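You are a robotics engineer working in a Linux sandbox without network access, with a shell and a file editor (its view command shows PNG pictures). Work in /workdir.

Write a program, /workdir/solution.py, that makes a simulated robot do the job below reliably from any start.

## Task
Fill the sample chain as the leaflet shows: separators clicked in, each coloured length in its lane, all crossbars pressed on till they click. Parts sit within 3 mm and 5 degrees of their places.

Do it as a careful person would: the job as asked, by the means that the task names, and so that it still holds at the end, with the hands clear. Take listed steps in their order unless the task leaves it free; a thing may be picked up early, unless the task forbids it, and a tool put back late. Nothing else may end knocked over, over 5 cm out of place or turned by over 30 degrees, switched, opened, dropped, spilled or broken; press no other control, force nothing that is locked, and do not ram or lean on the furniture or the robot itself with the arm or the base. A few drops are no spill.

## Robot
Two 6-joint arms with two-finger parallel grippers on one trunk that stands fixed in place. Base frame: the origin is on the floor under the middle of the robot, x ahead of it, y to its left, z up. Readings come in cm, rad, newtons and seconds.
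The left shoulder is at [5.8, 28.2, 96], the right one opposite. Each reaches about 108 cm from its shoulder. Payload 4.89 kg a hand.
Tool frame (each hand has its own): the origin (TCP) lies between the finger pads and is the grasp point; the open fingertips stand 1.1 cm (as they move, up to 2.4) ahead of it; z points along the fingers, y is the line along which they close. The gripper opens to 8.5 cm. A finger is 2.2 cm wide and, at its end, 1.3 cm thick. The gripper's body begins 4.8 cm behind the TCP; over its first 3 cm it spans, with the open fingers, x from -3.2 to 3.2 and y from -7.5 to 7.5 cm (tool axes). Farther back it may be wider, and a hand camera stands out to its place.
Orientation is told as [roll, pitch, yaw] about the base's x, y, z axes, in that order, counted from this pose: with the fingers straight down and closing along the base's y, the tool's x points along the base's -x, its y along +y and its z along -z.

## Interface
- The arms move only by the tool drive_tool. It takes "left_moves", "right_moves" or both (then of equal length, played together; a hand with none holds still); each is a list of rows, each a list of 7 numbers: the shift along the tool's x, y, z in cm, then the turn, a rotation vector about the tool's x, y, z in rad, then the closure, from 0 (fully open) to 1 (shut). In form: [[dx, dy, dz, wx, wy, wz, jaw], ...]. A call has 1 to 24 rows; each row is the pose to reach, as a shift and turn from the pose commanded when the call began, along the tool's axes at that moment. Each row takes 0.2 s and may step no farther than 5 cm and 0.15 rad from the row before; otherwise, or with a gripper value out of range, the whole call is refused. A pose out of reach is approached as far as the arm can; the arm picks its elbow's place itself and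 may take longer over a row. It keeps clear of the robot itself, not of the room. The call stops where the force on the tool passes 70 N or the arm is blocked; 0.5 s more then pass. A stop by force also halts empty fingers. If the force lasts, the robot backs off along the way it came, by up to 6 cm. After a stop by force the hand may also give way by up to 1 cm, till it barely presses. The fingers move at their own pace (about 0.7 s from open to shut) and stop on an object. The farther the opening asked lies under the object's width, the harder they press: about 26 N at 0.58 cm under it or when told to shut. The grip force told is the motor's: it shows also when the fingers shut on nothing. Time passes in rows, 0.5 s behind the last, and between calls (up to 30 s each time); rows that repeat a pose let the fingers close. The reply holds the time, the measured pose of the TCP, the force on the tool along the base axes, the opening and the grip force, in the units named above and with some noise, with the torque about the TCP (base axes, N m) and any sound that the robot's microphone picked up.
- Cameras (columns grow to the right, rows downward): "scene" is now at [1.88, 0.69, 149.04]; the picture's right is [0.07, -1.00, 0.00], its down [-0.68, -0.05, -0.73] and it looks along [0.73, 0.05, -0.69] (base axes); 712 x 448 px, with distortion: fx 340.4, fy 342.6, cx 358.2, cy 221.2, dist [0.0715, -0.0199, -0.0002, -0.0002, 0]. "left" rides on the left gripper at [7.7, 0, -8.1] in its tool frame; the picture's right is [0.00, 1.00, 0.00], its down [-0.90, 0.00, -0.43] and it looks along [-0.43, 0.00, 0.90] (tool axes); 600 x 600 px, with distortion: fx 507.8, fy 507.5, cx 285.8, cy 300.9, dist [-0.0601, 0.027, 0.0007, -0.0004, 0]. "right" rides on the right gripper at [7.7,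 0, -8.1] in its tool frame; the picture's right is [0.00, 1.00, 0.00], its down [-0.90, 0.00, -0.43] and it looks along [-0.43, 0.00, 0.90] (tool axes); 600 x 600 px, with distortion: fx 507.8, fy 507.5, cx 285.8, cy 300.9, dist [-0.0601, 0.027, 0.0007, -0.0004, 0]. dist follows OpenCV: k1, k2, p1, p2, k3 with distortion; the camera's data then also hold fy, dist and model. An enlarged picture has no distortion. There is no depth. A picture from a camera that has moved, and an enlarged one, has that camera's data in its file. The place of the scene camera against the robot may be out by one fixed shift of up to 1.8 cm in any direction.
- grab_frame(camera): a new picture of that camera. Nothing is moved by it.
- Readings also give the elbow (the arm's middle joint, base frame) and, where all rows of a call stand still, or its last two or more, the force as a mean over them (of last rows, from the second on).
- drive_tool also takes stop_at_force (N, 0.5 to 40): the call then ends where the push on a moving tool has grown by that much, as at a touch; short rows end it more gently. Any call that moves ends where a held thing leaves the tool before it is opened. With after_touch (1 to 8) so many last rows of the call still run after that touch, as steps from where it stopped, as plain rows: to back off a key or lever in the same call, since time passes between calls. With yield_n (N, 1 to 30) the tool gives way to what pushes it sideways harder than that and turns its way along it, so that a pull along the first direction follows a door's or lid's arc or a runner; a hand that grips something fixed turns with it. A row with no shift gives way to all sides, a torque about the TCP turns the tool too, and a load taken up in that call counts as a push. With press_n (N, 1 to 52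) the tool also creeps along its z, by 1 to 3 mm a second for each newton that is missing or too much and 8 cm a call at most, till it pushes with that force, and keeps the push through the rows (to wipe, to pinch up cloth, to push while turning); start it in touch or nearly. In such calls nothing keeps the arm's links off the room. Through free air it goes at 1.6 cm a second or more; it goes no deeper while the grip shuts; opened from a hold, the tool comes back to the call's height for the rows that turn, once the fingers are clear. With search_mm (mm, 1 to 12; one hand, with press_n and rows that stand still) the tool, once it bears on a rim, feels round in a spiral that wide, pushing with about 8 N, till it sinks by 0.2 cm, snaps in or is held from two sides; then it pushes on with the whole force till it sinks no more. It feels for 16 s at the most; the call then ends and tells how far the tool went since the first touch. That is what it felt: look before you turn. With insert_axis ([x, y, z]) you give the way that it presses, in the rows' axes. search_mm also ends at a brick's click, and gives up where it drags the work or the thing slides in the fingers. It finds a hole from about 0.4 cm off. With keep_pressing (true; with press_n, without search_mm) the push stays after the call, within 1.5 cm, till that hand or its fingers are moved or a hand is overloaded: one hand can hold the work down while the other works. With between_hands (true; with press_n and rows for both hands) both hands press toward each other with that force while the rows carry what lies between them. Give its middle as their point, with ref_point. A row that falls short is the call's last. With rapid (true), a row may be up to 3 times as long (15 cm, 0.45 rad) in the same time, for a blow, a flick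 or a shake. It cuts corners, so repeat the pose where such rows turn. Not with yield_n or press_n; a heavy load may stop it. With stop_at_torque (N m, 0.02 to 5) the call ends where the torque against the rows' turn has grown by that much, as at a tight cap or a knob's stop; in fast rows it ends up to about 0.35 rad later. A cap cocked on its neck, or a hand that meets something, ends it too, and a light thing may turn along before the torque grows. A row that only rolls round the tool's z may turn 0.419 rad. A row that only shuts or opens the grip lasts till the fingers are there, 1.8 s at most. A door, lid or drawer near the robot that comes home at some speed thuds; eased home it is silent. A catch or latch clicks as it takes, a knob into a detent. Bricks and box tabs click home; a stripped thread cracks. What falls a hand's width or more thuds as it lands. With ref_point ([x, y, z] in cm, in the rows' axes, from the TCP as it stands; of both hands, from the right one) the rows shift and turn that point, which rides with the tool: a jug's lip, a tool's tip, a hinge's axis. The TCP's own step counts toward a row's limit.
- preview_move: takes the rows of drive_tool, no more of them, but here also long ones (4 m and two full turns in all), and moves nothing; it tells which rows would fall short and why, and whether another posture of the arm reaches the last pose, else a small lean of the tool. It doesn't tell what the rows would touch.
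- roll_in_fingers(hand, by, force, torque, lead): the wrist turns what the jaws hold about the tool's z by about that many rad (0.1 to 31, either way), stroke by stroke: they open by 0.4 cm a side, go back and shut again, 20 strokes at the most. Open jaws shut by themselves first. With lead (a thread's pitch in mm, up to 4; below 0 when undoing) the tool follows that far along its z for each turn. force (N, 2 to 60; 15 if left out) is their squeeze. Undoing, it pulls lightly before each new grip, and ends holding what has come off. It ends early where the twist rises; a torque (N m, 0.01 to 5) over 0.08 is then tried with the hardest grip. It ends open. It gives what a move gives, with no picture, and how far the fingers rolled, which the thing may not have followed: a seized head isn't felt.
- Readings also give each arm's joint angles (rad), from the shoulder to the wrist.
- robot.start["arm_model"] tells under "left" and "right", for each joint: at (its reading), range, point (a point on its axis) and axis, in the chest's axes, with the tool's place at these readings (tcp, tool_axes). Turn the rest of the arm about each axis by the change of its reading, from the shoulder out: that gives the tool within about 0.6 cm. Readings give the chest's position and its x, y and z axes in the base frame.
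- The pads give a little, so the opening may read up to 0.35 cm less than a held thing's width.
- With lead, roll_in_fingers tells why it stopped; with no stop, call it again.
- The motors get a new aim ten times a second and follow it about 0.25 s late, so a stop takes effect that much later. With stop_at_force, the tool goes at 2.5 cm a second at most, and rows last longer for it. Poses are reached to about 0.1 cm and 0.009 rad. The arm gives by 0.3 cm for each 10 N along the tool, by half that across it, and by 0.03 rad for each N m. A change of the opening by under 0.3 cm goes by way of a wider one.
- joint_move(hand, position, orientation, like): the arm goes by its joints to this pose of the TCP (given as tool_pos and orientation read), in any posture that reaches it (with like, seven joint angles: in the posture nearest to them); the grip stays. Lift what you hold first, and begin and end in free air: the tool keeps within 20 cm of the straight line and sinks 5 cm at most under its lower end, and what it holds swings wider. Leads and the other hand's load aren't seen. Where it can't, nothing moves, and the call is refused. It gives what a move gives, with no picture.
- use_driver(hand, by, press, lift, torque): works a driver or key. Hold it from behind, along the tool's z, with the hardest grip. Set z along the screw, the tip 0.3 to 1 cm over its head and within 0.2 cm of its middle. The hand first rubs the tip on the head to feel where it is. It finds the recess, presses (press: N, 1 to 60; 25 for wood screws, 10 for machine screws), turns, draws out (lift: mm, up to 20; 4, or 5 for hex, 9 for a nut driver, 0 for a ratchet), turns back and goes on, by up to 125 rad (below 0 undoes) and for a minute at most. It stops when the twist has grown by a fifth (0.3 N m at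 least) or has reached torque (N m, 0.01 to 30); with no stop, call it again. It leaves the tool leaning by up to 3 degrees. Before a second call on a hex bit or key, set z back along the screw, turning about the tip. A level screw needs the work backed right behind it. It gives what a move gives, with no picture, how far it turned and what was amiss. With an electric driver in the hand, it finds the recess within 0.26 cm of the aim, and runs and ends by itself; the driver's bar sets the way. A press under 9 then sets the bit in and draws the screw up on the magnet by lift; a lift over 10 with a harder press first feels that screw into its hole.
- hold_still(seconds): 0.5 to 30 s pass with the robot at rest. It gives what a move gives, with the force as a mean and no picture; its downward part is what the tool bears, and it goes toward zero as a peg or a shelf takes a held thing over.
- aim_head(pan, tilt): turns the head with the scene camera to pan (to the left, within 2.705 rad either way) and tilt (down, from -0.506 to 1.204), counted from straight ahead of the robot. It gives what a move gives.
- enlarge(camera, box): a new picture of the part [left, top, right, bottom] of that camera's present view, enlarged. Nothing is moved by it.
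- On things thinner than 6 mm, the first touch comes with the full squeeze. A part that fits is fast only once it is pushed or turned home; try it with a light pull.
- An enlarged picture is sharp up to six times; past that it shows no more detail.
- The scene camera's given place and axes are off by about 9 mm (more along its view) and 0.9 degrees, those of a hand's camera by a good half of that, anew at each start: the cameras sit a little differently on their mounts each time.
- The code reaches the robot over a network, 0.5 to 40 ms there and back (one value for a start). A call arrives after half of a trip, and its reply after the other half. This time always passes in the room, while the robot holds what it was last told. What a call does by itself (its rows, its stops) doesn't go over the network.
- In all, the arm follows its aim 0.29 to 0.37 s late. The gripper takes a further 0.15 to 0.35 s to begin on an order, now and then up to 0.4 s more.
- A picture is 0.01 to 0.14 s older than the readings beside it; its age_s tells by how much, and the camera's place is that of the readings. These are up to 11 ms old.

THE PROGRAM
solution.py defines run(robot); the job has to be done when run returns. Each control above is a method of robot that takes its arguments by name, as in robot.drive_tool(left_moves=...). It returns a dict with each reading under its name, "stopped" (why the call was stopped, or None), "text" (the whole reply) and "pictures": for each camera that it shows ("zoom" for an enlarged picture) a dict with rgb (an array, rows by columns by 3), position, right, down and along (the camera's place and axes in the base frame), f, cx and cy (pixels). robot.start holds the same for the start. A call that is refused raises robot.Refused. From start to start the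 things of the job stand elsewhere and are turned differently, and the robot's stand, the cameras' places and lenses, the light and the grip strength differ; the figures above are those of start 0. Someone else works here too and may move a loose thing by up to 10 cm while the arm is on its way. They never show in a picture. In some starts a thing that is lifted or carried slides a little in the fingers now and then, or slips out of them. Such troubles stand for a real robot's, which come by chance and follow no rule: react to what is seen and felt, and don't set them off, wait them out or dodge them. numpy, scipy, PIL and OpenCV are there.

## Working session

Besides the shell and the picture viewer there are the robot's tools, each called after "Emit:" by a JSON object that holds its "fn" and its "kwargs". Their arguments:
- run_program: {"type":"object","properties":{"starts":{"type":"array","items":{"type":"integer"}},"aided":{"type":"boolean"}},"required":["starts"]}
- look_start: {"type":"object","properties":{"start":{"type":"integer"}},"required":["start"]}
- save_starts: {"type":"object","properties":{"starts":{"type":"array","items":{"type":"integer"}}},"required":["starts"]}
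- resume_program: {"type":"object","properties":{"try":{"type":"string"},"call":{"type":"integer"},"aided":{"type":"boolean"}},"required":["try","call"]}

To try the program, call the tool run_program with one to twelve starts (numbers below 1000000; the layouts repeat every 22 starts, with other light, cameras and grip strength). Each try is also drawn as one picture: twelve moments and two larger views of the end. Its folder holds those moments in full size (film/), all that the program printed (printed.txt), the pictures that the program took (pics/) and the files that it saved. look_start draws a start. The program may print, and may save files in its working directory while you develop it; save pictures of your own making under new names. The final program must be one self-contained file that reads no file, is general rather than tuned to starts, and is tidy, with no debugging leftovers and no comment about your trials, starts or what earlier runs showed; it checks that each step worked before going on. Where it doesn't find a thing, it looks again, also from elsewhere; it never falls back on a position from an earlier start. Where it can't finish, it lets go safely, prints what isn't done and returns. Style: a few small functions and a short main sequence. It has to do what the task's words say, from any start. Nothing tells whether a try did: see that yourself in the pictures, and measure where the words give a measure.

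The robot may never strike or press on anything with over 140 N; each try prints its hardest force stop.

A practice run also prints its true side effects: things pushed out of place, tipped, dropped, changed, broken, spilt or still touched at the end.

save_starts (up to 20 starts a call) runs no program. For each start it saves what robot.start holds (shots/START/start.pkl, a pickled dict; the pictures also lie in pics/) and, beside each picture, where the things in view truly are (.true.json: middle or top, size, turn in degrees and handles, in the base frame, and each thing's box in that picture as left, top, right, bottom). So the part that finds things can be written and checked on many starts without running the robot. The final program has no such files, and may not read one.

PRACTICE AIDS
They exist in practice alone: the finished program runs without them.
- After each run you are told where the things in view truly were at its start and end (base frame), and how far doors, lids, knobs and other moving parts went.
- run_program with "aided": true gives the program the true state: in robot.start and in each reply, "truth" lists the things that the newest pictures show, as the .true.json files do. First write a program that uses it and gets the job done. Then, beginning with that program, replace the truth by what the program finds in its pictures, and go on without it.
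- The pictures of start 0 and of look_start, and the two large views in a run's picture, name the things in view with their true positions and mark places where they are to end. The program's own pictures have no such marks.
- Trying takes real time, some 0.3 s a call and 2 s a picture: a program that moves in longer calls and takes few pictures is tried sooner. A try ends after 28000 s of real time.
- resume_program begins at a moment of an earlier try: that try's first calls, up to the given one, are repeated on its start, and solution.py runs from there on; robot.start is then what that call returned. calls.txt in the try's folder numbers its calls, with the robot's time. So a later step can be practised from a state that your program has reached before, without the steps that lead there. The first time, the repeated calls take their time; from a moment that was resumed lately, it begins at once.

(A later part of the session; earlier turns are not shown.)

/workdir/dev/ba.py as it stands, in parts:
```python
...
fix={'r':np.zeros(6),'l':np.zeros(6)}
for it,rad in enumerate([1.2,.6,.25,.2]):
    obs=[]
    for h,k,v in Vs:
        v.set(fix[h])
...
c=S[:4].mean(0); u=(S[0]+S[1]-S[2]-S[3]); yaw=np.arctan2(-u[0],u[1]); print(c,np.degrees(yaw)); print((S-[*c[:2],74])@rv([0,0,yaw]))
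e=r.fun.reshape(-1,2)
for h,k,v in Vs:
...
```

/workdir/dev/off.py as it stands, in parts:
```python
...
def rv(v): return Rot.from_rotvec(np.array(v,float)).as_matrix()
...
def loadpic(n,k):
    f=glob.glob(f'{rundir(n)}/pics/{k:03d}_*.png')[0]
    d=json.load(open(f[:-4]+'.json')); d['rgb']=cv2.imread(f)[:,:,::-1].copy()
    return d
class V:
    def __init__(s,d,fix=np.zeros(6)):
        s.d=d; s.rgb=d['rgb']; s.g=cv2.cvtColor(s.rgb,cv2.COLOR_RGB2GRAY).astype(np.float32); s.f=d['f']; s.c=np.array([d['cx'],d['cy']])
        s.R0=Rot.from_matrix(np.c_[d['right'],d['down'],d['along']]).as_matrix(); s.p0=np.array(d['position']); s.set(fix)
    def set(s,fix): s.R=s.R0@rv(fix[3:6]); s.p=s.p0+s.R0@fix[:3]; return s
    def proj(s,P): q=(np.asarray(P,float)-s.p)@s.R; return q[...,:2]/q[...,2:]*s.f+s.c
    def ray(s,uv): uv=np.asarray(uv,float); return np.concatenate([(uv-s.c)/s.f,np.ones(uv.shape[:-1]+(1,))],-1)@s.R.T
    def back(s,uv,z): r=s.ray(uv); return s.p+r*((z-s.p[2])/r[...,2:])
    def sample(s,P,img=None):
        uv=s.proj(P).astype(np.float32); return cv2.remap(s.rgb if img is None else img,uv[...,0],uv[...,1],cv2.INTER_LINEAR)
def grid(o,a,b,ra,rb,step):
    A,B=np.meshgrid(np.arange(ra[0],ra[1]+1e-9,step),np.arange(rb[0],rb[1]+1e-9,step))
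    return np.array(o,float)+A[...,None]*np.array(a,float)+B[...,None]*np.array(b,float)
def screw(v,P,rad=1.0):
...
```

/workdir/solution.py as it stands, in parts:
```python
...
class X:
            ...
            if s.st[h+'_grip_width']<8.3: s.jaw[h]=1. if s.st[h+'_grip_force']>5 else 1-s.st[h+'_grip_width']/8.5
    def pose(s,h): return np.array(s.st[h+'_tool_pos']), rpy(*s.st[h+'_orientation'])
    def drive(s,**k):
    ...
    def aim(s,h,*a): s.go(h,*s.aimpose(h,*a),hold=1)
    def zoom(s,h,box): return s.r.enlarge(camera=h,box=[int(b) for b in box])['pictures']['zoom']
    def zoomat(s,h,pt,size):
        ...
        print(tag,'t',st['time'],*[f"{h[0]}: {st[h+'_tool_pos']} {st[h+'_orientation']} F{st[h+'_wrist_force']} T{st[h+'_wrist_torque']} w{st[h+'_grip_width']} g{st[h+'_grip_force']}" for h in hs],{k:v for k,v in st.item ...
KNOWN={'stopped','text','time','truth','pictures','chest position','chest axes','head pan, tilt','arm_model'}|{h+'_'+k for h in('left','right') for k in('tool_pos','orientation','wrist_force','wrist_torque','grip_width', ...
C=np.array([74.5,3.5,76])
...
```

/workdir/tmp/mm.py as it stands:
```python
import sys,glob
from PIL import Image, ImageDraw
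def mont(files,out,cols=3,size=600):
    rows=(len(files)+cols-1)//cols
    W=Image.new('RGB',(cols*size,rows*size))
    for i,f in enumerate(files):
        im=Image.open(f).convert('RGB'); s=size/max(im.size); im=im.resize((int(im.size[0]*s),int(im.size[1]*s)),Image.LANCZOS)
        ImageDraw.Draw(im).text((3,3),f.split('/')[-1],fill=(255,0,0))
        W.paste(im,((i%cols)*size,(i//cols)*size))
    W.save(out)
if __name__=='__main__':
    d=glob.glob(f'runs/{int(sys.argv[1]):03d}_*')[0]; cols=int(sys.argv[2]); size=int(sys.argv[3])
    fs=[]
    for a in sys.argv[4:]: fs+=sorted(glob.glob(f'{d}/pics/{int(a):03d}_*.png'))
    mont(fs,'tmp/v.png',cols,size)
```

View /workdir/tmp/v.png

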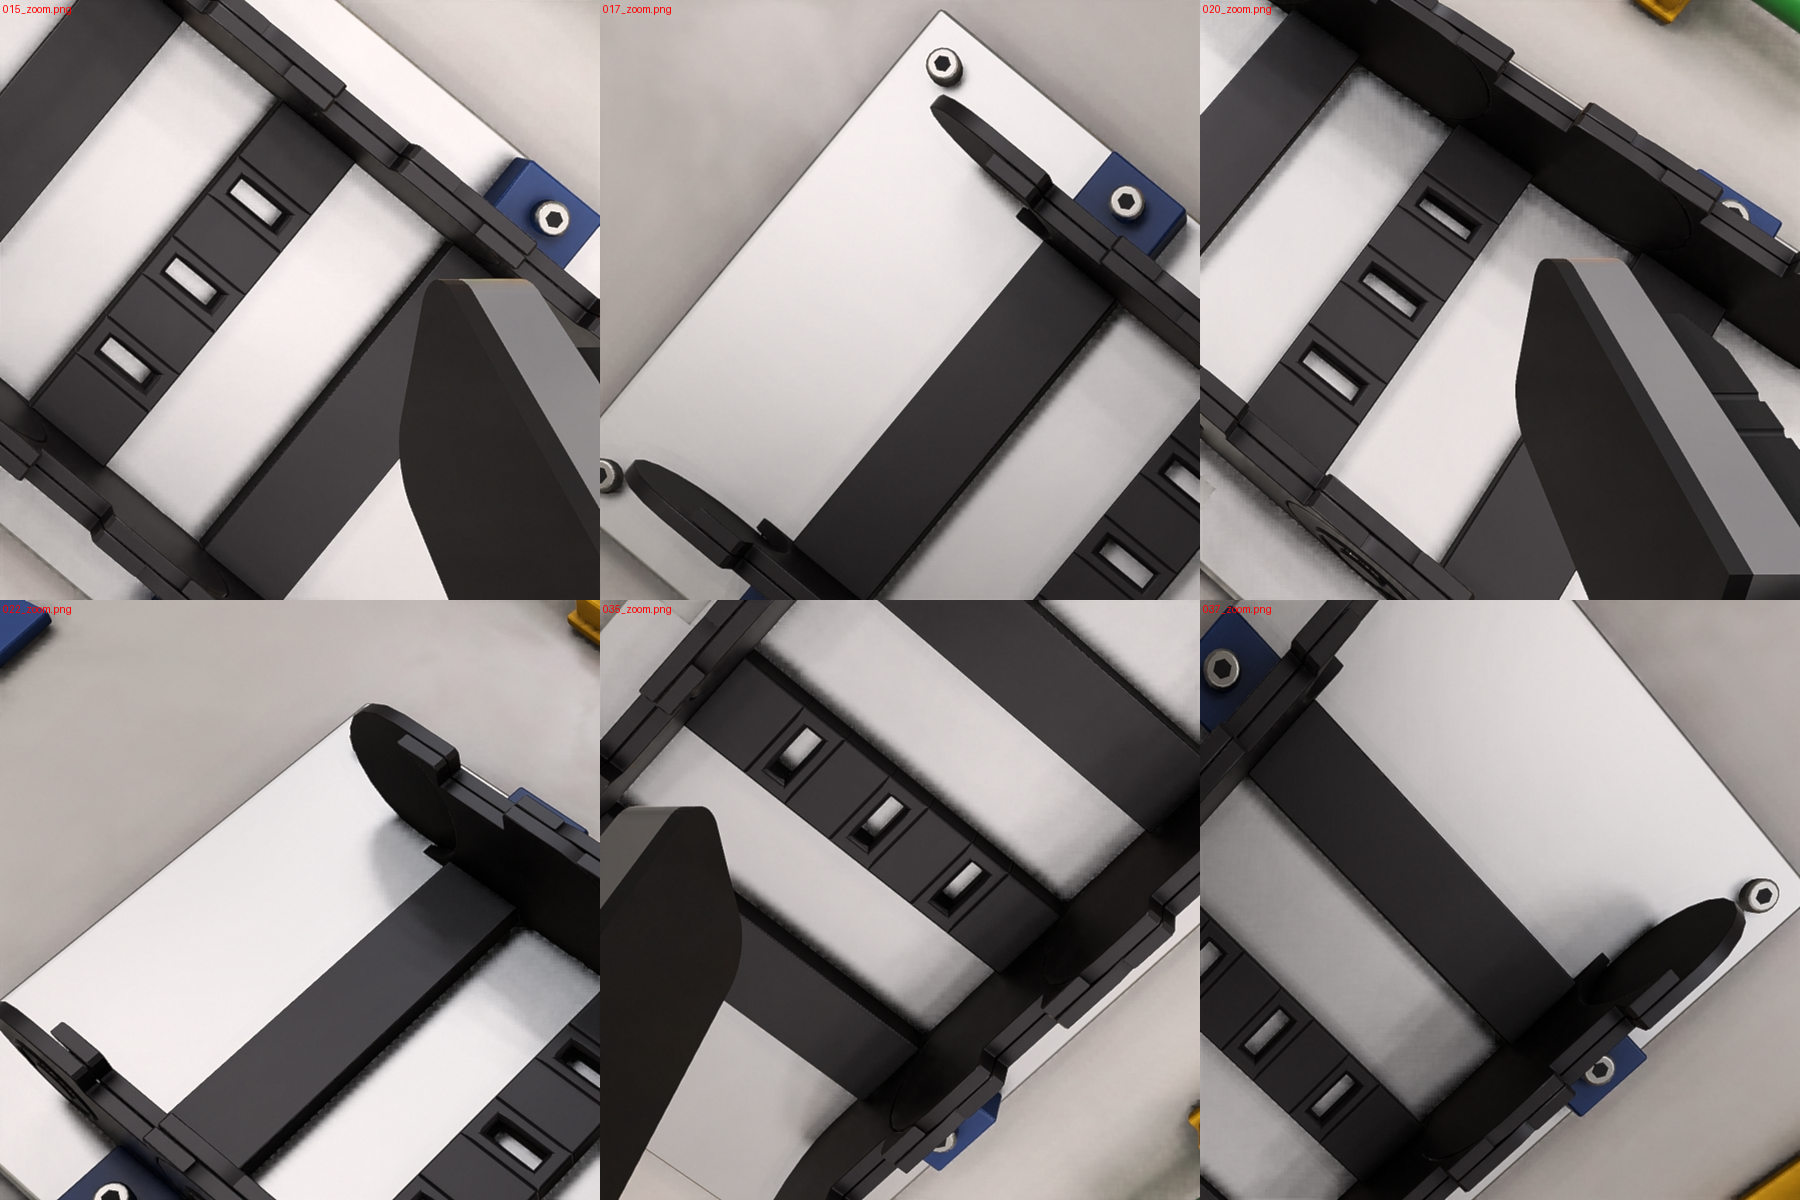

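```bash
cd /workdir/dev; sed -i 's/(r>.23)/(r>.2)/; s/(r<.41)/(r<.35)/' off.py; python3 - <<'E'
s=open('ba.py').read()
s=s.replace("for it,rad in enumerate([1.2,.6,.25,.2]):\n    obs=[]\n    for h,k,v in Vs:","""man={6:{0:(397,198),2:(37,199),4:(487,193),5:(452,362)},9:{0:(156,186),1:(363,186),2:(156,523),3:(365,523),4:(162,103),5:(358,102)},11:{0:(142,191),1:(376,190),2:(181,465),3:(352,464),4:(133,77),5:(380,77)},14:{0:(104,319),1:(242,155),2:(373,542),3:(509,376),4:(41,260),5:(172,104),6:(441,592),7:(570,434)},29:{2:(186,400),3:(402,400)},31:{0:(476,263),4:(549,319)}}
man[29]={2:(402,400),3:(186,400)}
S[6],S[7]=S[7].copy(),S[6].copy()
if S[6][0]>S[7][0]: S[6],S[7]=S[7].copy(),S[6].copy()
man[29]={}
for it,rad in enumerate([0,.8,.5,.25,.2]):
    obs=[(h,v,j,np.array(uv),k) for h,k,v in Vs if k in man for j,uv in man[k].items()] if it==0 else []
    for h,k,v in Vs*(it>0):""")
s=s.replace("return np.concatenate([","return np.concatenate([x[:12]*np.tile([.01]*3+[.5]*3,2)]+[").replace("e=r.fun.reshape","e=r.fun[12:].reshape")
open('ba.py','w').write(s)
E
python3 ba.py
```

```text
[[ 65.72197331  11.42261864  76.4       ]
 [ 79.89944125  11.43221252  76.4       ]
 [ 65.77076298 -11.60319181  76.4       ]
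 [ 80.03236516 -11.59258331  76.4       ]
 [ 65.89492962  17.48855076  75.5       ]
 [ 79.69074474  17.56819762  75.5       ]
 [ 79.81734173 -17.65902274  75.5       ]
 [ 66.02152661 -17.7386696   75.5       ]]
26 0.008644109140911429 0.03181439875122914
74 0.02513181855678116 0.07953904332421202
86 0.014006945303220237 0.10202034056985465
85 0.013530077801230087 0.10081135131081287
84 0.013100409503367685 0.09472264454588218
{'r': array([0.4065, 0.21  , 0.9795, 0.0053, 0.0079, 0.0026]), 'l': array([ 0.0961,  0.8556, -0.4504,  0.0051,  0.0013, -0.0039])}
[[ 66.6343  11.1445  76.5045]
 [ 80.3937  11.1867  76.5484]
 [ 66.7229 -11.2319  76.5234]
 [ 80.4824 -11.1828  76.5155]
 [ 66.7192  17.2206  75.5112]
 [ 80.2802  17.2656  75.5624]
 [ 66.8533 -17.296   75.5674]
 [ 81.5515 -21.3011  68.8889]]
[73.5583 -0.0209 76.523 ] 0.22707639803519905
[[ -6.8797  11.1927   2.5045]
 [  6.8797  11.1804   2.5484]
 [ -6.8798 -11.1838   2.5234]
 [  6.8798 -11.1893   2.5155]
 [ -6.7707  17.2685   1.5112]
 [  6.7903  17.2596   1.5624]
 [ -6.7734 -17.2485   1.5674]
 [  7.9088 -21.3118  -5.1111]]
r 6 3 [-0.1705  0.0175] [0.0235 0.0066]
r 9 6 [-0.0277  0.0399] [0.0405 0.0645]
r 11 6 [0.0066 0.108 ] [0.0074 0.0227]
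r 14 8 [ 0.0731 -0.0336] [0.0782 0.0468]
r 15 1 [ 0.1145 -0.051 ] [0. 0.]
r 17 2 [ 0.0081 -0.0857] [0.0208 0.0178]
r 19 2 [ 0.0355 -0.0898] [0.024  0.0042]
r 26 3 [-0.0221 -0.1   ] [0.018  0.0366]
r 29 1 [-0.0711 -0.0116] [0. 0.]
r 31 2 [-0.1209 -0.0932] [0.0203 0.0089]
r 34 2 [0.0014 0.0333] [0.0052 0.0184]
r 37 2 [-0.0058  0.0162] [0.0021 0.0189]
l 42 4 [-0.0063 -0.0044] [0.0062 0.0066]
l 45 8 [ 0.0071 -0.0006] [0.0122 0.0098]
l 47 5 [-0.0017  0.0006] [0.0107 0.007 ]
l 49 8 [-0.0002  0.0551] [0.007  0.0565]
l 52 5 [0.0031 0.0063] [0.0084 0.0086]
l 56 7 [ 0.0071 -0.0181] [0.0113 0.0112]
l 58 4 [-0.0175 -0.0048] [0.0067 0.0113]
l 61 3 [-0.0069 -0.0269] [0.0061 0.006 ]
l 63 2 [0.0029 0.0168] [0.0111 0.0053]
```

```bash
cd /workdir/dev; cat > ba.py <<'E'
from off import *
np.set_printoptions(precision=4,suppress=True,linewidth=160)
ids={'r':[6,9,11,14,15,16,17,19,20,21,22,26,29,31,34,35,36,37],'l':[42,45,47,49,52,56,58,61,63]}
Vs=[(h,k,V(loadpic(5,k))) for h in ids for k in ids[h]]
sg=np.array([[-1,1,1],[1,1,1],[-1,-1,1],[1,-1,1]])
def pts(c,g): return np.r_[sg*[g[0],g[1],0],sg*[g[2],g[3],g[4]]]@rv([0,0,c[3]]).T+c[:3]
for hand,f0 in(('r',[0.4065, 0.21  , 0.9795, 0.0053, 0.0079, 0.0026]),('l',[ 0.0961,  0.8556, -0.4504,  0.0051,  0.0013, -0.0039])):
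  x=np.r_[f0,73.56,0,76.52,.004,6.88,11.2,6.8,17.3,-1]
  W=[t for t in Vs if t[0]==hand]
  for it,rad in enumerate([.5,.4,.3,.2]):
    obs=[]
    for h,k,v in W:
        v.set(x[:6])
        for j,P in enumerate(pts(x[6:10],x[10:])):
            uv,s=screw(v,P,rad)
            if s>.8: obs.append((h,v,j,uv,k))
    def res(x):
        P=pts(x[6:10],x[10:])
        for h,k,v in W: v.set(x[:6])
        return np.concatenate([(v.proj(P[j])-uv)/v.f*np.linalg.norm(P[j]-v.p) for h,v,j,uv,k in obs])
    r=least_squares(res,x,loss='soft_l1',f_scale=.05); x=r.x
    print(len(obs),np.median(abs(r.fun)),np.percentile(abs(r.fun),90))
  print(x)
  e=r.fun.reshape(-1,2)
  for h,k,v in W:
    m=[i for i,o in enumerate(obs) if o[4]==k]
    if m: print(h,k,len(m),e[m].mean(0),e[m].std(0),v.d['age_s'])
  pickle.dump((x,ids[hand]),open(f'/workdir/tmp/ba_{hand}.pkl','wb'))
E
python3 ba.py
```

```text
40 0.008655183775099988 0.0241529499022246
40 0.008221358667323543 0.023388688795027597
40 0.009700371764626025 0.02419542609472289
40 0.008296401385737274 0.02340128307397089
[ 0.5816  0.159   0.9001  0.006   0.0019 -0.0002 73.5275  0.0859 76.3733  0.0042  6.9158 11.2162  6.817  17.3287 -1.0023]
r 6 4 [0.0016 0.0056] [0.0152 0.0048] 0.046
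r 9 6 [-0.0149  0.0017] [0.0086 0.0051] 0.042
r 11 7 [ 0.01   -0.0032] [0.0099 0.0113] 0.026
r 14 8 [0.0008 0.0128] [0.008  0.0079] 0.033
r 15 1 [-0.0179 -0.0096] [0. 0.] 0.03
r 17 2 [-0.0197 -0.0121] [0.0024 0.0016] 0.047
r 19 2 [ 0.0178 -0.014 ] [0.0004 0.0037] 0.02
r 26 3 [ 0.0097 -0.0043] [0.0124 0.0076] 0.033
r 29 1 [-0.0049 -0.0244] [0. 0.] 0.04
r 31 2 [-0.022   0.0054] [0.0015 0.0025] 0.024
r 34 2 [0.0144 0.0014] [0.0063 0.0047] 0.02
r 37 2 [ 0.0089 -0.0173] [0.0102 0.0057] 0.023
48 0.00980651177018882 0.019434167312255626
48 0.00968460538552024 0.0193107528385695
48 0.010013459080340683 0.019357182448250493
48 0.009823403329400016 0.019295360863748678
[ 0.1042  0.881  -0.5431  0.0057  0.001  -0.0026 73.5647 -0.0359 76.533   0.0023  6.9075 11.2095  6.8067 17.3165 -0.9934]
l 42 4 [-0.0086  0.0022] [0.0011 0.0056] 0.017
l 45 8 [ 0.0003 -0.0064] [0.0053 0.0048] 0.013
l 47 5 [-0.0138 -0.0026] [0.0037 0.0068] 0.03
l 49 8 [0.0021 0.0218] [0.0061 0.0043] 0.014
l 52 5 [ 0.0091 -0.0063] [0.0024 0.0058] 0.02
l 56 8 [ 0.0167 -0.009 ] [0.0052 0.0061] 0.016
l 58 5 [-0.0059  0.0042] [0.0113 0.0112] 0.023
l 61 3 [-0.0168 -0.0163] [0.0024 0.0009] 0.041
l 63 2 [-0.0089  0.014 ] [0.002  0.0012] 0.026
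```

```bash
cd /workdir/dev; cat > ba2.py <<'E'
from off import *
np.set_printoptions(precision=4,suppress=True,linewidth=160)
sg=np.array([[-1,1,1],[1,1,1],[-1,-1,1],[1,-1,1]])
def pts(c,g=[6.9,11.2,6.8,17.3,-1]): return np.r_[sg*[g[0],g[1],0],sg*[g[2],g[3],g[4]]]@rv([0,0,c[3]]).T+c[:3]
for hand in 'rl':
  x0,ids=pickle.load(open(f'/workdir/tmp/ba_{hand}.pkl','rb'))
  W=[V(loadpic(5,k),x0[:6]) for k in ids]; obs=[]
  for v in W:
        for j,P in enumerate(pts(x0[6:10],x0[10:])):
            uv,s=screw(v,P,.2)
            if s>.8: obs.append((v,j,uv))
  for mode in range(4):
    def res(x):
        P=pts(x[6:10])
        if mode&2: P=(P-x[6:9])@rv([x[11],x[12],0]).T+x[6:9]
        for v in W: v.set(x[:6]); v.f=v.d['f']*(1+x[10]*(mode&1))
        return np.concatenate([(v.proj(P[j])-uv)/v.f*np.linalg.norm(P[j]-v.p) for v,j,uv in obs])
    r=least_squares(res,np.r_[x0[:10],0,0,0],loss='soft_l1',f_scale=.05)
    print(hand,mode,r.x,r.fun.std()); 
    print('   sd',np.sqrt(np.diag(np.linalg.pinv(r.jac.T@r.jac)))*r.fun.std())
E
python3 ba2.py
```

```text
r 0 [ 0.5829  0.1491  0.9586  0.0057  0.0019 -0.0005 73.5307  0.0881 76.3702  0.0045  0.      0.      0.    ] 0.014023153595612566
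   sd [0.0142 0.0129 0.0102 0.0004 0.0004 0.0015 0.0067 0.0039 0.0098 0.0015 0.     0.     0.    ]
r 1 [ 0.5797  0.1487  0.9069  0.0057  0.002  -0.0006 73.5311  0.0892 76.3649  0.0047  0.0019  0.      0.    ] 0.013716095331047659
   sd [0.0142 0.0125 0.0294 0.0004 0.0004 0.0015 0.0065 0.0038 0.0099 0.0015 0.001  0.     0.    ]
r 2 [    0.5828     0.1574     0.9584     0.0059     0.0019     0.0001    73.5274     0.087     76.3685     0.004  -1166.2263     0.0004    -0.0008] 0.013773363620307068
   sd [0.0144 0.0155 0.0103 0.0005 0.0004 0.0016 0.0069 0.004  0.0102 0.0017    nan 0.0005 0.0006]
r 3 [ 0.5824  0.1672  0.8854  0.0062  0.0019  0.0006 73.5255  0.0871 76.357   0.0034  0.0027  0.001  -0.0007] 0.01323105556395344
   sd [0.0139 0.0152 0.0304 0.0005 0.0004 0.0016 0.0067 0.0038 0.0108 0.0016 0.0011 0.0006 0.0006]
l 0 [ 0.1064  0.8783 -0.5122  0.0057  0.001  -0.0026 73.5662 -0.0329 76.536   0.0024  0.      0.      0.    ] 0.012517840321869558
   sd [0.0097 0.0096 0.0066 0.0003 0.0003 0.0008 0.0032 0.0023 0.0064 0.0008 0.     0.     0.    ]
l 1 [ 0.1054  0.8786 -0.5247  0.0057  0.001  -0.0026 73.5662 -0.0326 76.5346  0.0024  0.0004  0.      0.    ] 0.01250271860284623
   sd [0.0099 0.0096 0.026  0.0003 0.0003 0.0008 0.0032 0.0024 0.0069 0.0008 0.0009 0.     0.    ]
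l 2 [   0.1117    0.8795   -0.5087    0.0057    0.0008   -0.0017   73.5627   -0.0354   76.5341    0.0016 -318.483     0.0006   -0.0006] 0.012104288287063942
   sd [0.0097 0.0093 0.0066 0.0003 0.0003 0.0009 0.0036 0.0027 0.0062 0.0009 0.     0.0003 0.0005]
l 3 [ 0.1105  0.8802 -0.5244  0.0057  0.0008 -0.0018 73.5629 -0.0352 76.5321  0.0016  0.0006  0.0007 -0.0006] 0.012078253955297652
   sd [0.0098 0.0094 0.0258 0.0003 0.0003 0.0009 0.0036 0.0027 0.0069 0.0009 0.0009 0.0003 0.0005]/workdir/dev/ba2.py:20: RuntimeWarning: invalid value encountered in sqrt
  print('   sd',np.sqrt(np.diag(np.linalg.pinv(r.jac.T@r.jac)))*r.fun.std())
```

```bash
cd /workdir/dev; cat >> off.py <<'E'
def ortho(v,o,a,b,ra,rb,step=.02,gamma=.55,tick=1.):
    im=v.sample(grid(o,a,b,ra,rb,step)); im=(255*(im/255.)**gamma).astype(np.uint8).copy()
    for t in np.arange(np.ceil(ra[0]/tick)*tick,ra[1],tick):
        x=int(round((t-ra[0])/step)); im[::6,x]=(255,0,0); cv2.putText(im,f'{t:g}',(x+1,10),0,.35,(0,0,255))
    for t in np.arange(np.ceil(rb[0]/tick)*tick,rb[1],tick):
        y=int(round((t-rb[0])/step)); im[y,::6]=(255,0,0); cv2.putText(im,f'{t:g}',(1,y-1),0,.35,(0,0,255))
    return im
def sheet(ims,cols,out='/workdir/tmp/v.png'):
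    h=max(i.shape[0] for i in ims); w=max(i.shape[1] for i in ims); W=np.zeros((h*((len(ims)+cols-1)//cols),w*cols,3),np.uint8)
    for k,i in enumerate(ims): W[k//cols*h:k//cols*h+i.shape[0],k%cols*w:k%cols*w+i.shape[1]]=i
    cv2.imwrite(out,W[:,:,::-1])
E
cat > g1.py <<'E'
from off import *
x,_=pickle.load(open('/workdir/tmp/ba_r.pkl','rb')); R=rv([0,0,x[9]]); o=x[6:9]-[0,0,2.5]; X,Y,Z=R.T
L=lambda k:V(loadpic(5,k),x[:6])
sheet([ortho(L(16),o+1.6*Z,X,Y,(-7,7),(-1.5,7.5),.016),ortho(L(35),o+1.6*Z,X,Y,(-7,7),(-8.5,.5),.016),
ortho(L(21),o+5*X,Y,-Z,(-3,11),(-6,0),.016),ortho(L(21),o-5.8*X,Y,-Z,(-7,7),(-6,0),.016),
ortho(L(22),o+5*X,Y,-Z,(4,18),(-6,0),.016),ortho(L(17),o+5*Z,X,Y,(-7,7),(9,18),.016)],2)
E
python3 g1.py
```

```text
(no output)
```

View /workdir/tmp/v.png

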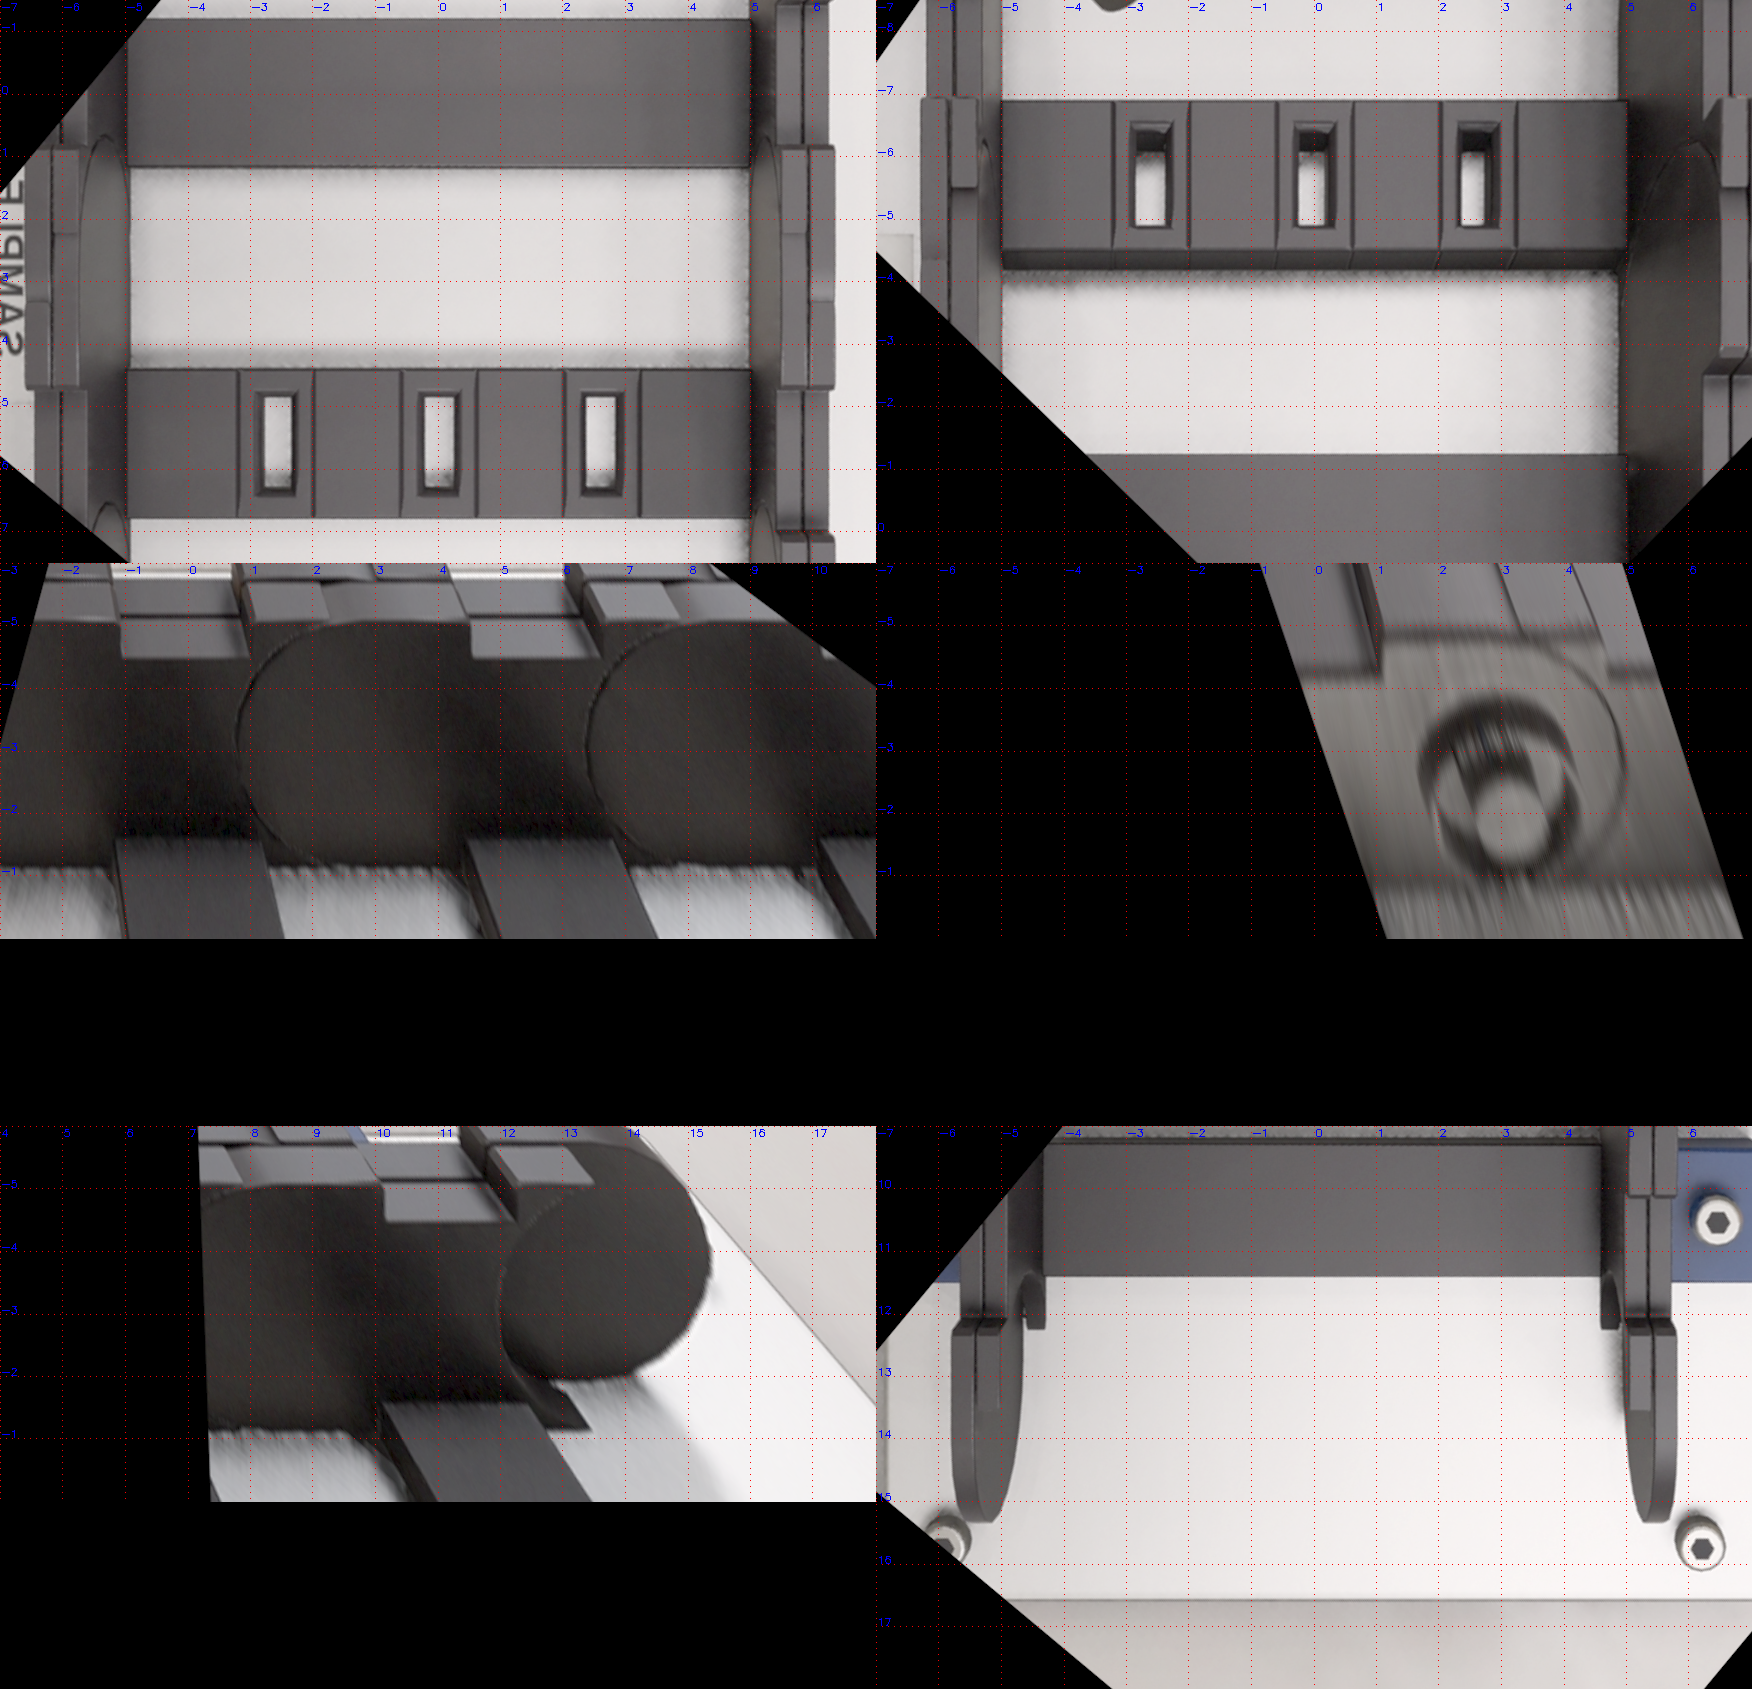

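```bash
cd /workdir
mkdir -p src; cat > src/a_core.py <<'E'
"""Fill the sample chain: six separators, four coloured lengths, five crossbars.

Lengths are in cm. All poses are 4 x 4 matrices in the chain's frame: origin on the bench
under the chain's middle, x across the chain (away from the robot), y along it, z up.
"""
import itertools

import cv2
import numpy as np
from scipy.optimize import least_squares
from scipy.spatial.transform import Rotation

X, Y, Z = np.eye(3)
BENCH_HEIGHT = 74.0
FINGERS_DOWN = np.diag([-1.0, 1.0, -1.0])
CAMERA_AT = np.array([7.7, 0.0, -8.1])
CAMERA_LEAN = 0.447
TRAVEL_Z = 13.0

FLOOR_Z, NOTCH_Z, WALL_Z = 1.6, 4.4, 5.0
LINKS = (-11.2, -5.6, 0.0, 5.6, 11.2)
SCREWS = np.array([[sx * x, sy * y, z] for x, y, z in ((6.9, 11.2, 2.5), (6.8, 17.3, 1.5))
                   for sx in (-1, 1) for sy in (-1, 1)])


class Failed(Exception):
    """A step did not work."""


# ---------------------------------------------------------------- geometry

def unit(v):
    return np.asarray(v, float) / np.linalg.norm(v)


def turn(vector):
    return Rotation.from_rotvec(np.array(vector, float)).as_matrix()


def turn_of(matrix):
    return Rotation.from_matrix(matrix[:3, :3]).as_rotvec()


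def pose(place=(0, 0, 0), axes=np.eye(3)):
    result = np.eye(4)
    result[:3, :3], result[:3, 3] = axes, place
    return result


def step(six):
    return pose(six[:3], turn(six[3:6]))


def inverse(p):
    return pose(-p[:3, 3] @ p[:3, :3], p[:3, :3].T)


def apply(p, points):
    return np.asarray(points, float) @ p[:3, :3].T + p[:3, 3]


def shifted(p, by):
    return pose(by) @ p


def axes_from(z, y):
    """Right-handed axes with this z, and their y as near to the given one as can be."""
    z = unit(z)
    x = unit(np.cross(y, z))
    return np.column_stack([x, np.cross(z, x), z])


def span(low, high, spacing):
    return np.linspace(low, high, int(round((high - low) / spacing)) + 1)


def lattice(xs, ys, zs):
    return np.stack(np.meshgrid(xs, ys, zs, indexing="ij"), -1).reshape(-1, 3).astype(float)


def plane(xs, ys, z):
    return lattice(xs, ys, [z]).reshape(len(xs), len(ys), 3)


# ---------------------------------------------------------------- pictures

class View:
    """An undistorted picture with the pose of its camera."""

    def __init__(self, picture, eye):
        self.rgb = np.ascontiguousarray(picture["rgb"])
        self.grey = cv2.cvtColor(self.rgb, cv2.COLOR_RGB2GRAY).astype(np.float32)
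        self.f, self.centre = picture["f"], np.array([picture["cx"], picture["cy"]])
        axes = np.column_stack([picture["right"], picture["down"], picture["along"]])
        self.told = pose(picture["position"], Rotation.from_matrix(axes).as_matrix())
        self.eye = eye

    @property
    def pose(self):
        return inverse(self.eye.chain) @ self.told @ self.eye.mount

    def project(self, points):
        q = apply(inverse(self.pose), points)
        return q[..., :2] / np.maximum(q[..., 2:], 1e-3) * self.f + self.centre

    def scale(self, points):
        """Pixels per cm at these points."""
        return self.f / np.linalg.norm(points - self.pose[:3, 3], axis=-1)

    def sample(self, image, points, outside=0.0):
        uv = self.project(points).astype(np.float32)
        flat = uv.reshape(-1, 2)
        flat = np.resize(flat, (-(-len(flat) // 512), 512, 2))
        got = cv2.remap(image, flat, None, cv2.INTER_LINEAR, borderValue=(outside,) * 4)
        count = uv.size // 2
        return got.reshape((-1,) + image.shape[2:])[:count].reshape(uv.shape[:-1] + image.shape[2:])

    def darkness(self):
        """1 on black plastic, 0 on anything bright or coloured."""
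        value = self.rgb.max(2).astype(np.float32)
        return np.clip((0.62 - value / np.percentile(value, 80)) / 0.16, 0, 1).astype(np.float32)


class Eye:
    """A camera, with what has been learnt about its mount and the chain's place."""

    def __init__(self, robot, name, chain):
        self.robot, self.name, self.chain, self.mount = robot, name, chain, np.eye(4)
        self.lens = robot.start["pictures"][name]

    def picture(self, told=None, points=None):
        """The whole view, or the part that holds the points (seen from the camera pose told)."""
        size = np.array(self.lens["rgb"].shape[1::-1], float)
        low, high = np.zeros(2), size
        if points is not None:
            q = apply(inverse(inverse(self.chain) @ told @ self.mount), points)
            uv = q[:, :2] / np.maximum(q[:, 2:], 1.0) * self.lens["f"] + [self.lens["cx"], self.lens["cy"]]
            half = size / 2 * np.clip((np.ptp(uv, axis=0) / size).max(), 1 / 6, 1)
            middle = np.clip((uv.min(0) + uv.max(0)) / 2, half, size - half)
            low, high = middle - half, middle + half
        reply = self.robot.enlarge(camera=self.name, box=[int(round(c)) for c in (*low, *high)])
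        return View(reply["pictures"]["zoom"], self)


# ---------------------------------------------------------------- arms

class Arm:
    """One arm with its gripper and its camera; poses are in the chain's frame."""

    OFFSET, WRIST, HAND, REACH = 13.4, 10.0, 24.2, 80.8

    def __init__(self, robot, name, chain):
        self.robot, self.name = robot, name
        self.side = 1 if name == "left" else -1
        self.eye = Eye(robot, name, chain)
        self.reply, self.jaw = robot.start, 0.0
        self.foot = np.add(robot.start["chest position"], [6.0, 42.0 * self.side, 0.0])

    def reading(self, key):
        return np.array(self.reply[f"{self.name}_{key}"], float)

    @property
    def pose(self):
        axes = Rotation.from_euler("xyz", self.reading("orientation")).as_matrix() @ FINGERS_DOWN
        return inverse(self.eye.chain) @ pose(self.reading("tool_pos"), axes)

    @property
    def base(self):
        return apply(inverse(self.eye.chain), self.foot)

    def wrist(self, place, z):
        """How far the arm is stretched, and the tool's x axis at zero roll of the wrist."""
        centre = place - self.HAND * z - self.base
        aside = np.arcsin(min(1.0, self.OFFSET / np.hypot(*centre[:2])))
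        heading = np.arctan2(centre[1], centre[0]) + self.side * aside
        ahead = np.array([np.cos(heading), np.sin(heading), 0.0])
        link = unit(np.cross(z, np.cross(Z, ahead)))
        joint = centre - self.WRIST * link
        return np.hypot(joint @ ahead, joint[2]), -link

    def posture(self, tool):
        stretch, x = self.wrist(tool[:3, 3], tool[:3, 2])
        return stretch, np.arctan2(x @ tool[:3, 1], x @ tool[:3, 0])

    def reaches(self, tool):
        stretch, roll = self.posture(tool)
        return 30 < stretch < self.REACH and abs(roll) < 2.95

    def between(self, a, b, share):
        """The pose on the way from a to b, with the wrist kept within its range."""
        place = a[:3, 3] + share * (b[:3, 3] - a[:3, 3])
        if np.linalg.norm(turn_of(inverse(a) @ b)) < 0.5 and abs(self.posture(a)[1] - self.posture(b)[1]) < 1.5:
            return pose(place, a[:3, :3] @ turn(share * turn_of(inverse(a) @ b)))
        z = unit(a[:3, 2] + share * (b[:3, 2] - a[:3, 2]))
        roll = (1 - share) * self.posture(a)[1] + share * self.posture(b)[1]
        x = turn(-z * roll) @ self.wrist(place, z)[1]
        return pose(place, np.column_stack([x, np.cross(z, x), z]))

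    def path(self, a, b, pace):
        """Poses from a to b in steps that a row may take."""
        for count in itertools.count(max(1, int(np.ceil(np.linalg.norm(b[:3, 3] - a[:3, 3]) / pace)))):
            poses = [self.between(a, b, k / count) for k in range(count + 1)]
            if all(np.linalg.norm(turn_of(inverse(p) @ q)) < 0.12 for p, q in zip(poses, poses[1:])):
                return poses[1:]

    def drive(self, poses, **options):
        """Play the poses as rows; returns why the arm stopped, if it did."""
        start = inverse(self.pose)
        rows = [[*(start @ p)[:3, 3], *turn_of(start @ p), self.jaw] for p in poses]
        self.reply = self.robot.drive_tool(**{f"{self.name}_moves": np.array(rows).tolist()}, **options)
        return self.reply["stopped"]

    def move(self, *goals, pace=4.0, **options):
        """Go through the goals in turn; returns why the arm stopped, if it did."""
        poses = [self.pose]
        for goal in goals:
            poses += self.path(poses[-1], goal, pace)
        for chunk in np.array_split(np.array(poses[1:]), -(-(len(poses) - 1) // 18)):
            if self.drive(chunk, **options):
                return self.reply["stopped"]
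        return None

    def settle(self, goal):
        """Take out what a long move leaves over."""
        for _ in range(3):
            error = inverse(self.pose) @ goal
            if np.linalg.norm(error[:3, 3]) < 0.03 and np.linalg.norm(turn_of(error)) < 0.005:
                return
            self.move(goal)

    def camera_on(self, target, distance, heading, slant):
        """The tool pose whose camera faces the target along the heading, slanted from straight down."""
        axes = turn(Z * heading) @ turn(Y * (CAMERA_LEAN - slant)) @ FINGERS_DOWN
        along = axes @ turn(-Y * CAMERA_LEAN) @ Z
        return pose(target - distance * along - axes @ CAMERA_AT, axes)

    def look(self, points=None):
        camera = pose(CAMERA_AT, turn(-Y * CAMERA_LEAN) @ turn(Z * np.pi / 2))
        return self.eye.picture(self.eye.chain @ self.pose @ camera, points)


# ---------------------------------------------------------------- the chain

def chain_offset(view, reach, angles):
    """The shift and turn on the bench that lay the chain's black ladder on the picture."""
    walls = lattice([-5.4, 5.4], span(-14, 14, 1.4), [2.0, 3.2, 4.3])
    rungs = lattice(span(-4, 4, 1), LINKS, [FLOOR_Z])
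    gaps = lattice(span(-2, 4, 1), [-14, -8.4, -2.8, 2.8, 8.4, 14], [1.0])
    around = np.vstack([lattice([-9.5, 11], span(-15, 15, 1.5), [0]), lattice(span(-6, 6, 1.5), [-18, 18], [1])])
    dark = cv2.GaussianBlur(view.darkness(), (0, 0), 0.25 * float(view.scale(np.zeros(3))))
    best = np.zeros(3)
    for spacing, width, turns in ((max(0.4, reach / 30), reach, angles), (0.2, 1.0, span(-0.04, 0.04, 0.02))):
        shifts = best * [1, 1, 0] + lattice(span(-width, width, spacing), span(-width, width, spacing), [0])
        tried = []
        for angle in best[2] + np.asarray(turns):
            score = sum(weight * view.sample(dark, shifts[:, None] + part @ turn(Z * angle).T, 0.3).mean(1)
                        for weight, part in ((1, walls), (0.7, rungs), (-0.8, gaps), (-0.6, around)))
            tried.append((score.max(), *shifts[score.argmax(), :2], angle))
        top, *best = max(tried)
        best = np.array(best)
    return top, pose(best * [1, 1, 0], turn(Z * best[2]))


def find_screw(view, near, reach):
    """The pixel of the hexagon socket of the screw near that point, or None."""
    cell, rim = 0.04, 10
    offsets = span(-reach - rim * cell, reach + rim * cell, cell)
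    points = near + plane(offsets, offsets, 0)
    patch = view.sample(view.grey, points)
    radius = np.hypot(*np.mgrid[-rim:rim + 1, -rim:rim + 1]) * cell
    head, mask = cv2.GaussianBlur(np.float32(radius > 0.2), (0, 0), 1), np.float32(radius < 0.35)
    kernel = (head - head[mask > 0].mean()) * mask
    contrast = cv2.matchTemplate(patch, kernel / (kernel ** 2).sum(), cv2.TM_CCORR)
    match = np.nan_to_num(cv2.matchTemplate(patch, head, cv2.TM_CCOEFF_NORMED, mask=mask), posinf=0, neginf=0)
    match *= np.clip(contrast / 40, 0, 1)
    i, j = np.add(np.unravel_index(match[1:-1, 1:-1].argmax(), np.subtract(match.shape, 2)), 1)
    if match[i, j] < 0.75:
        return None
    peak = [(a - c) / (2 * (a - 2 * b + c) - 1e-9) for a, b, c in (match[i - 1:i + 2, j], match[i, j - 1:j + 2])]
    return view.project(points[i + rim, j + rim] + cell * np.clip([*peak, 0], -1, 1))


def sightings(view, offset, reach):
    found = [(view, screw, find_screw(view, apply(offset, screw), reach)) for screw in SCREWS]
    return [item for item in found if item[2] is not None]


def adjust(eye, seen, chain_doubt, mount_doubt):
    """Fit the camera's mount and the chain's place to the screws seen; returns their errors."""
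    chain, mount = eye.chain, np.r_[eye.mount[:3, 3], turn_of(eye.mount)]

    def errors(x):
        eye.mount, eye.chain = step(x[:6]), chain @ step([*x[6:9], 0, 0, x[9]])
        misses = [(view.project(screw) - uv) / view.scale(screw) for view, screw, uv in seen]
        return np.r_[0.02 * x[:6] / mount_doubt, 0.02 * x[6:] / chain_doubt, np.ravel(misses)]

    x = least_squares(errors, np.r_[mount, np.zeros(4)], loss="soft_l1", f_scale=0.04).x
    return np.linalg.norm(errors(x)[10:].reshape(-1, 2), axis=1)


def calibrate(arm):
    """Look at the chain's screws from all round, which gives the camera's mount and the chain's place."""
    doubts = np.array([5, 5, 2, 0.3]), np.array([0.8, 0.8, 0.8, 0.01, 0.01, 0.01])
    views, seen = [], []
    for distance, heading, slant in ((36, 1.6, 0.1), (30, 2.5, -0.35), (29, 1.6, 0.6), (33, 0, 0.55),
                                     (30, -1.5, 0.65), (31, -1.0, 0.2)):
        tools = (arm.camera_on(2 * Z + unit(arm.base * [1, 1, 0]) * back, distance, arm.side * heading, slant)
                 for back in range(0, 16))
        tool = next((t for t in tools if arm.reaches(t)), None)
        if tool is None or arm.move(tool, tool):
            continue
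        views.append(arm.look())
        score, offset = chain_offset(views[-1], 3.0 if seen else 6.0, [0.0] if seen else span(-0.15, 0.15, 0.05))
        if not seen:
            arm.eye.chain, offset = arm.eye.chain @ offset, np.eye(4)
        seen += sightings(views[-1], offset, 0.8)
        if seen:
            adjust(arm.eye, seen, *doubts)
    for reach in (0.4, 0.2):
        seen = [item for view in views for item in sightings(view, np.eye(4), reach)]
        if len(seen) < 14:
            raise Failed("the chain's screws were not found")
        misses = adjust(arm.eye, seen, *doubts)
    print(arm.name, len(seen), np.median(misses), misses.max(), arm.eye.mount[:3, 3], turn_of(arm.eye.mount), arm.eye.chain[:3, 3], turn_of(arm.eye.chain))  # DEBUG
    if np.median(misses) > 0.08:
        raise Failed("the hand camera could not be calibrated")
E
cat > src/b_job.py <<'E'


class Job:
    def __init__(self, robot):
        self.robot = robot
        guess = pose([78.0, 0.0, BENCH_HEIGHT])
        self.left, self.right = Arm(robot, "left", guess), Arm(robot, "right", guess)
        self.head = Eye(robot, "scene", guess)

    def park(self, arm):
        rest = inverse(arm.eye.chain) @ pose([48, 62 * arm.side, 104], FINGERS_DOWN)
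        arm.move(rest)

    def overview(self, points=None):
        return self.head.picture(self.head_told, points)

    def find_chain(self):
        self.park(self.left)
        self.park(self.right)
        self.robot.aim_head(pan=0.0, tilt=0.76)
        view = self.head.picture()
        self.head_told = view.told
        view = self.overview(lattice([-20, 25], [-45, 45], [0]))
        score, offset = chain_offset(view, 27.0, span(-0.5, 0.5, 0.1))
        print("chain", score, (self.head.chain @ offset)[:3, 3], turn_of(offset))  # DEBUG
        self.left.eye.chain = self.right.eye.chain = self.head.chain = self.head.chain @ offset
E
cat > dev/dbg.py <<'E'


import pickle
np.set_printoptions(precision=3, suppress=True, linewidth=170)
KNOWN={'stopped','text','time','truth','pictures','chest position','chest axes','head pan, tilt','arm_model'}|{h+'_'+k for h in('left','right') for k in('tool_pos','orientation','wrist_force','wrist_torque','grip_width','grip_force','joint angles','elbow')}
def show(arm,tag=''):
    st=arm.reply; p=arm.pose
    print(tag,'t',st['time'],arm.name[0],p[:3,3],'z',p[:3,2],'F',arm.reading('wrist_force'),'T',arm.reading('wrist_torque'),'w',arm.reading('grip_width'),'g',arm.reading('grip_force'),{k:v for k,v in st.items() if k not in KNOWN and 'joints allow' not in k} or '',st['stopped'] or '')
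def truth(robot,arm,name,cam='scene'):
    out=[]
    for t in robot.grab_frame(camera=cam)['truth']:
        if name in t['name'] and 'stand' not in t['name']:
            c=apply(inverse(arm.eye.chain),t['centre']); c[2]=t['centre'][2]-74
            out.append((c,np.radians(t['yaw'])-turn_of(arm.eye.chain)[2],t['tilt']))
    return out
E
cat > dev/e3.py <<'E'
def run(robot):
    job=Job(robot); job.find_chain()
    calibrate(job.right); job.park(job.right)
    calibrate(job.left); job.park(job.left)
    pickle.dump({a.name:(a.eye.chain,a.eye.mount) for a in (job.left,job.right)},open('cal.pkl','wb'))
    job.overview(lattice([-20, 35], [-55, 50], [0]))
    job.overview(lattice([28, 45], [-28, 28], [0,30]))
    a=job.left
    for j in (.2,.4,.5,.6,.7,.8,.9,1.,0.):
        a.jaw=j; a.move(a.pose); show(a,j)
E
cat src/a_core.py src/b_job.py dev/dbg.py dev/e3.py > solution.py
```

```text
(no output)
```

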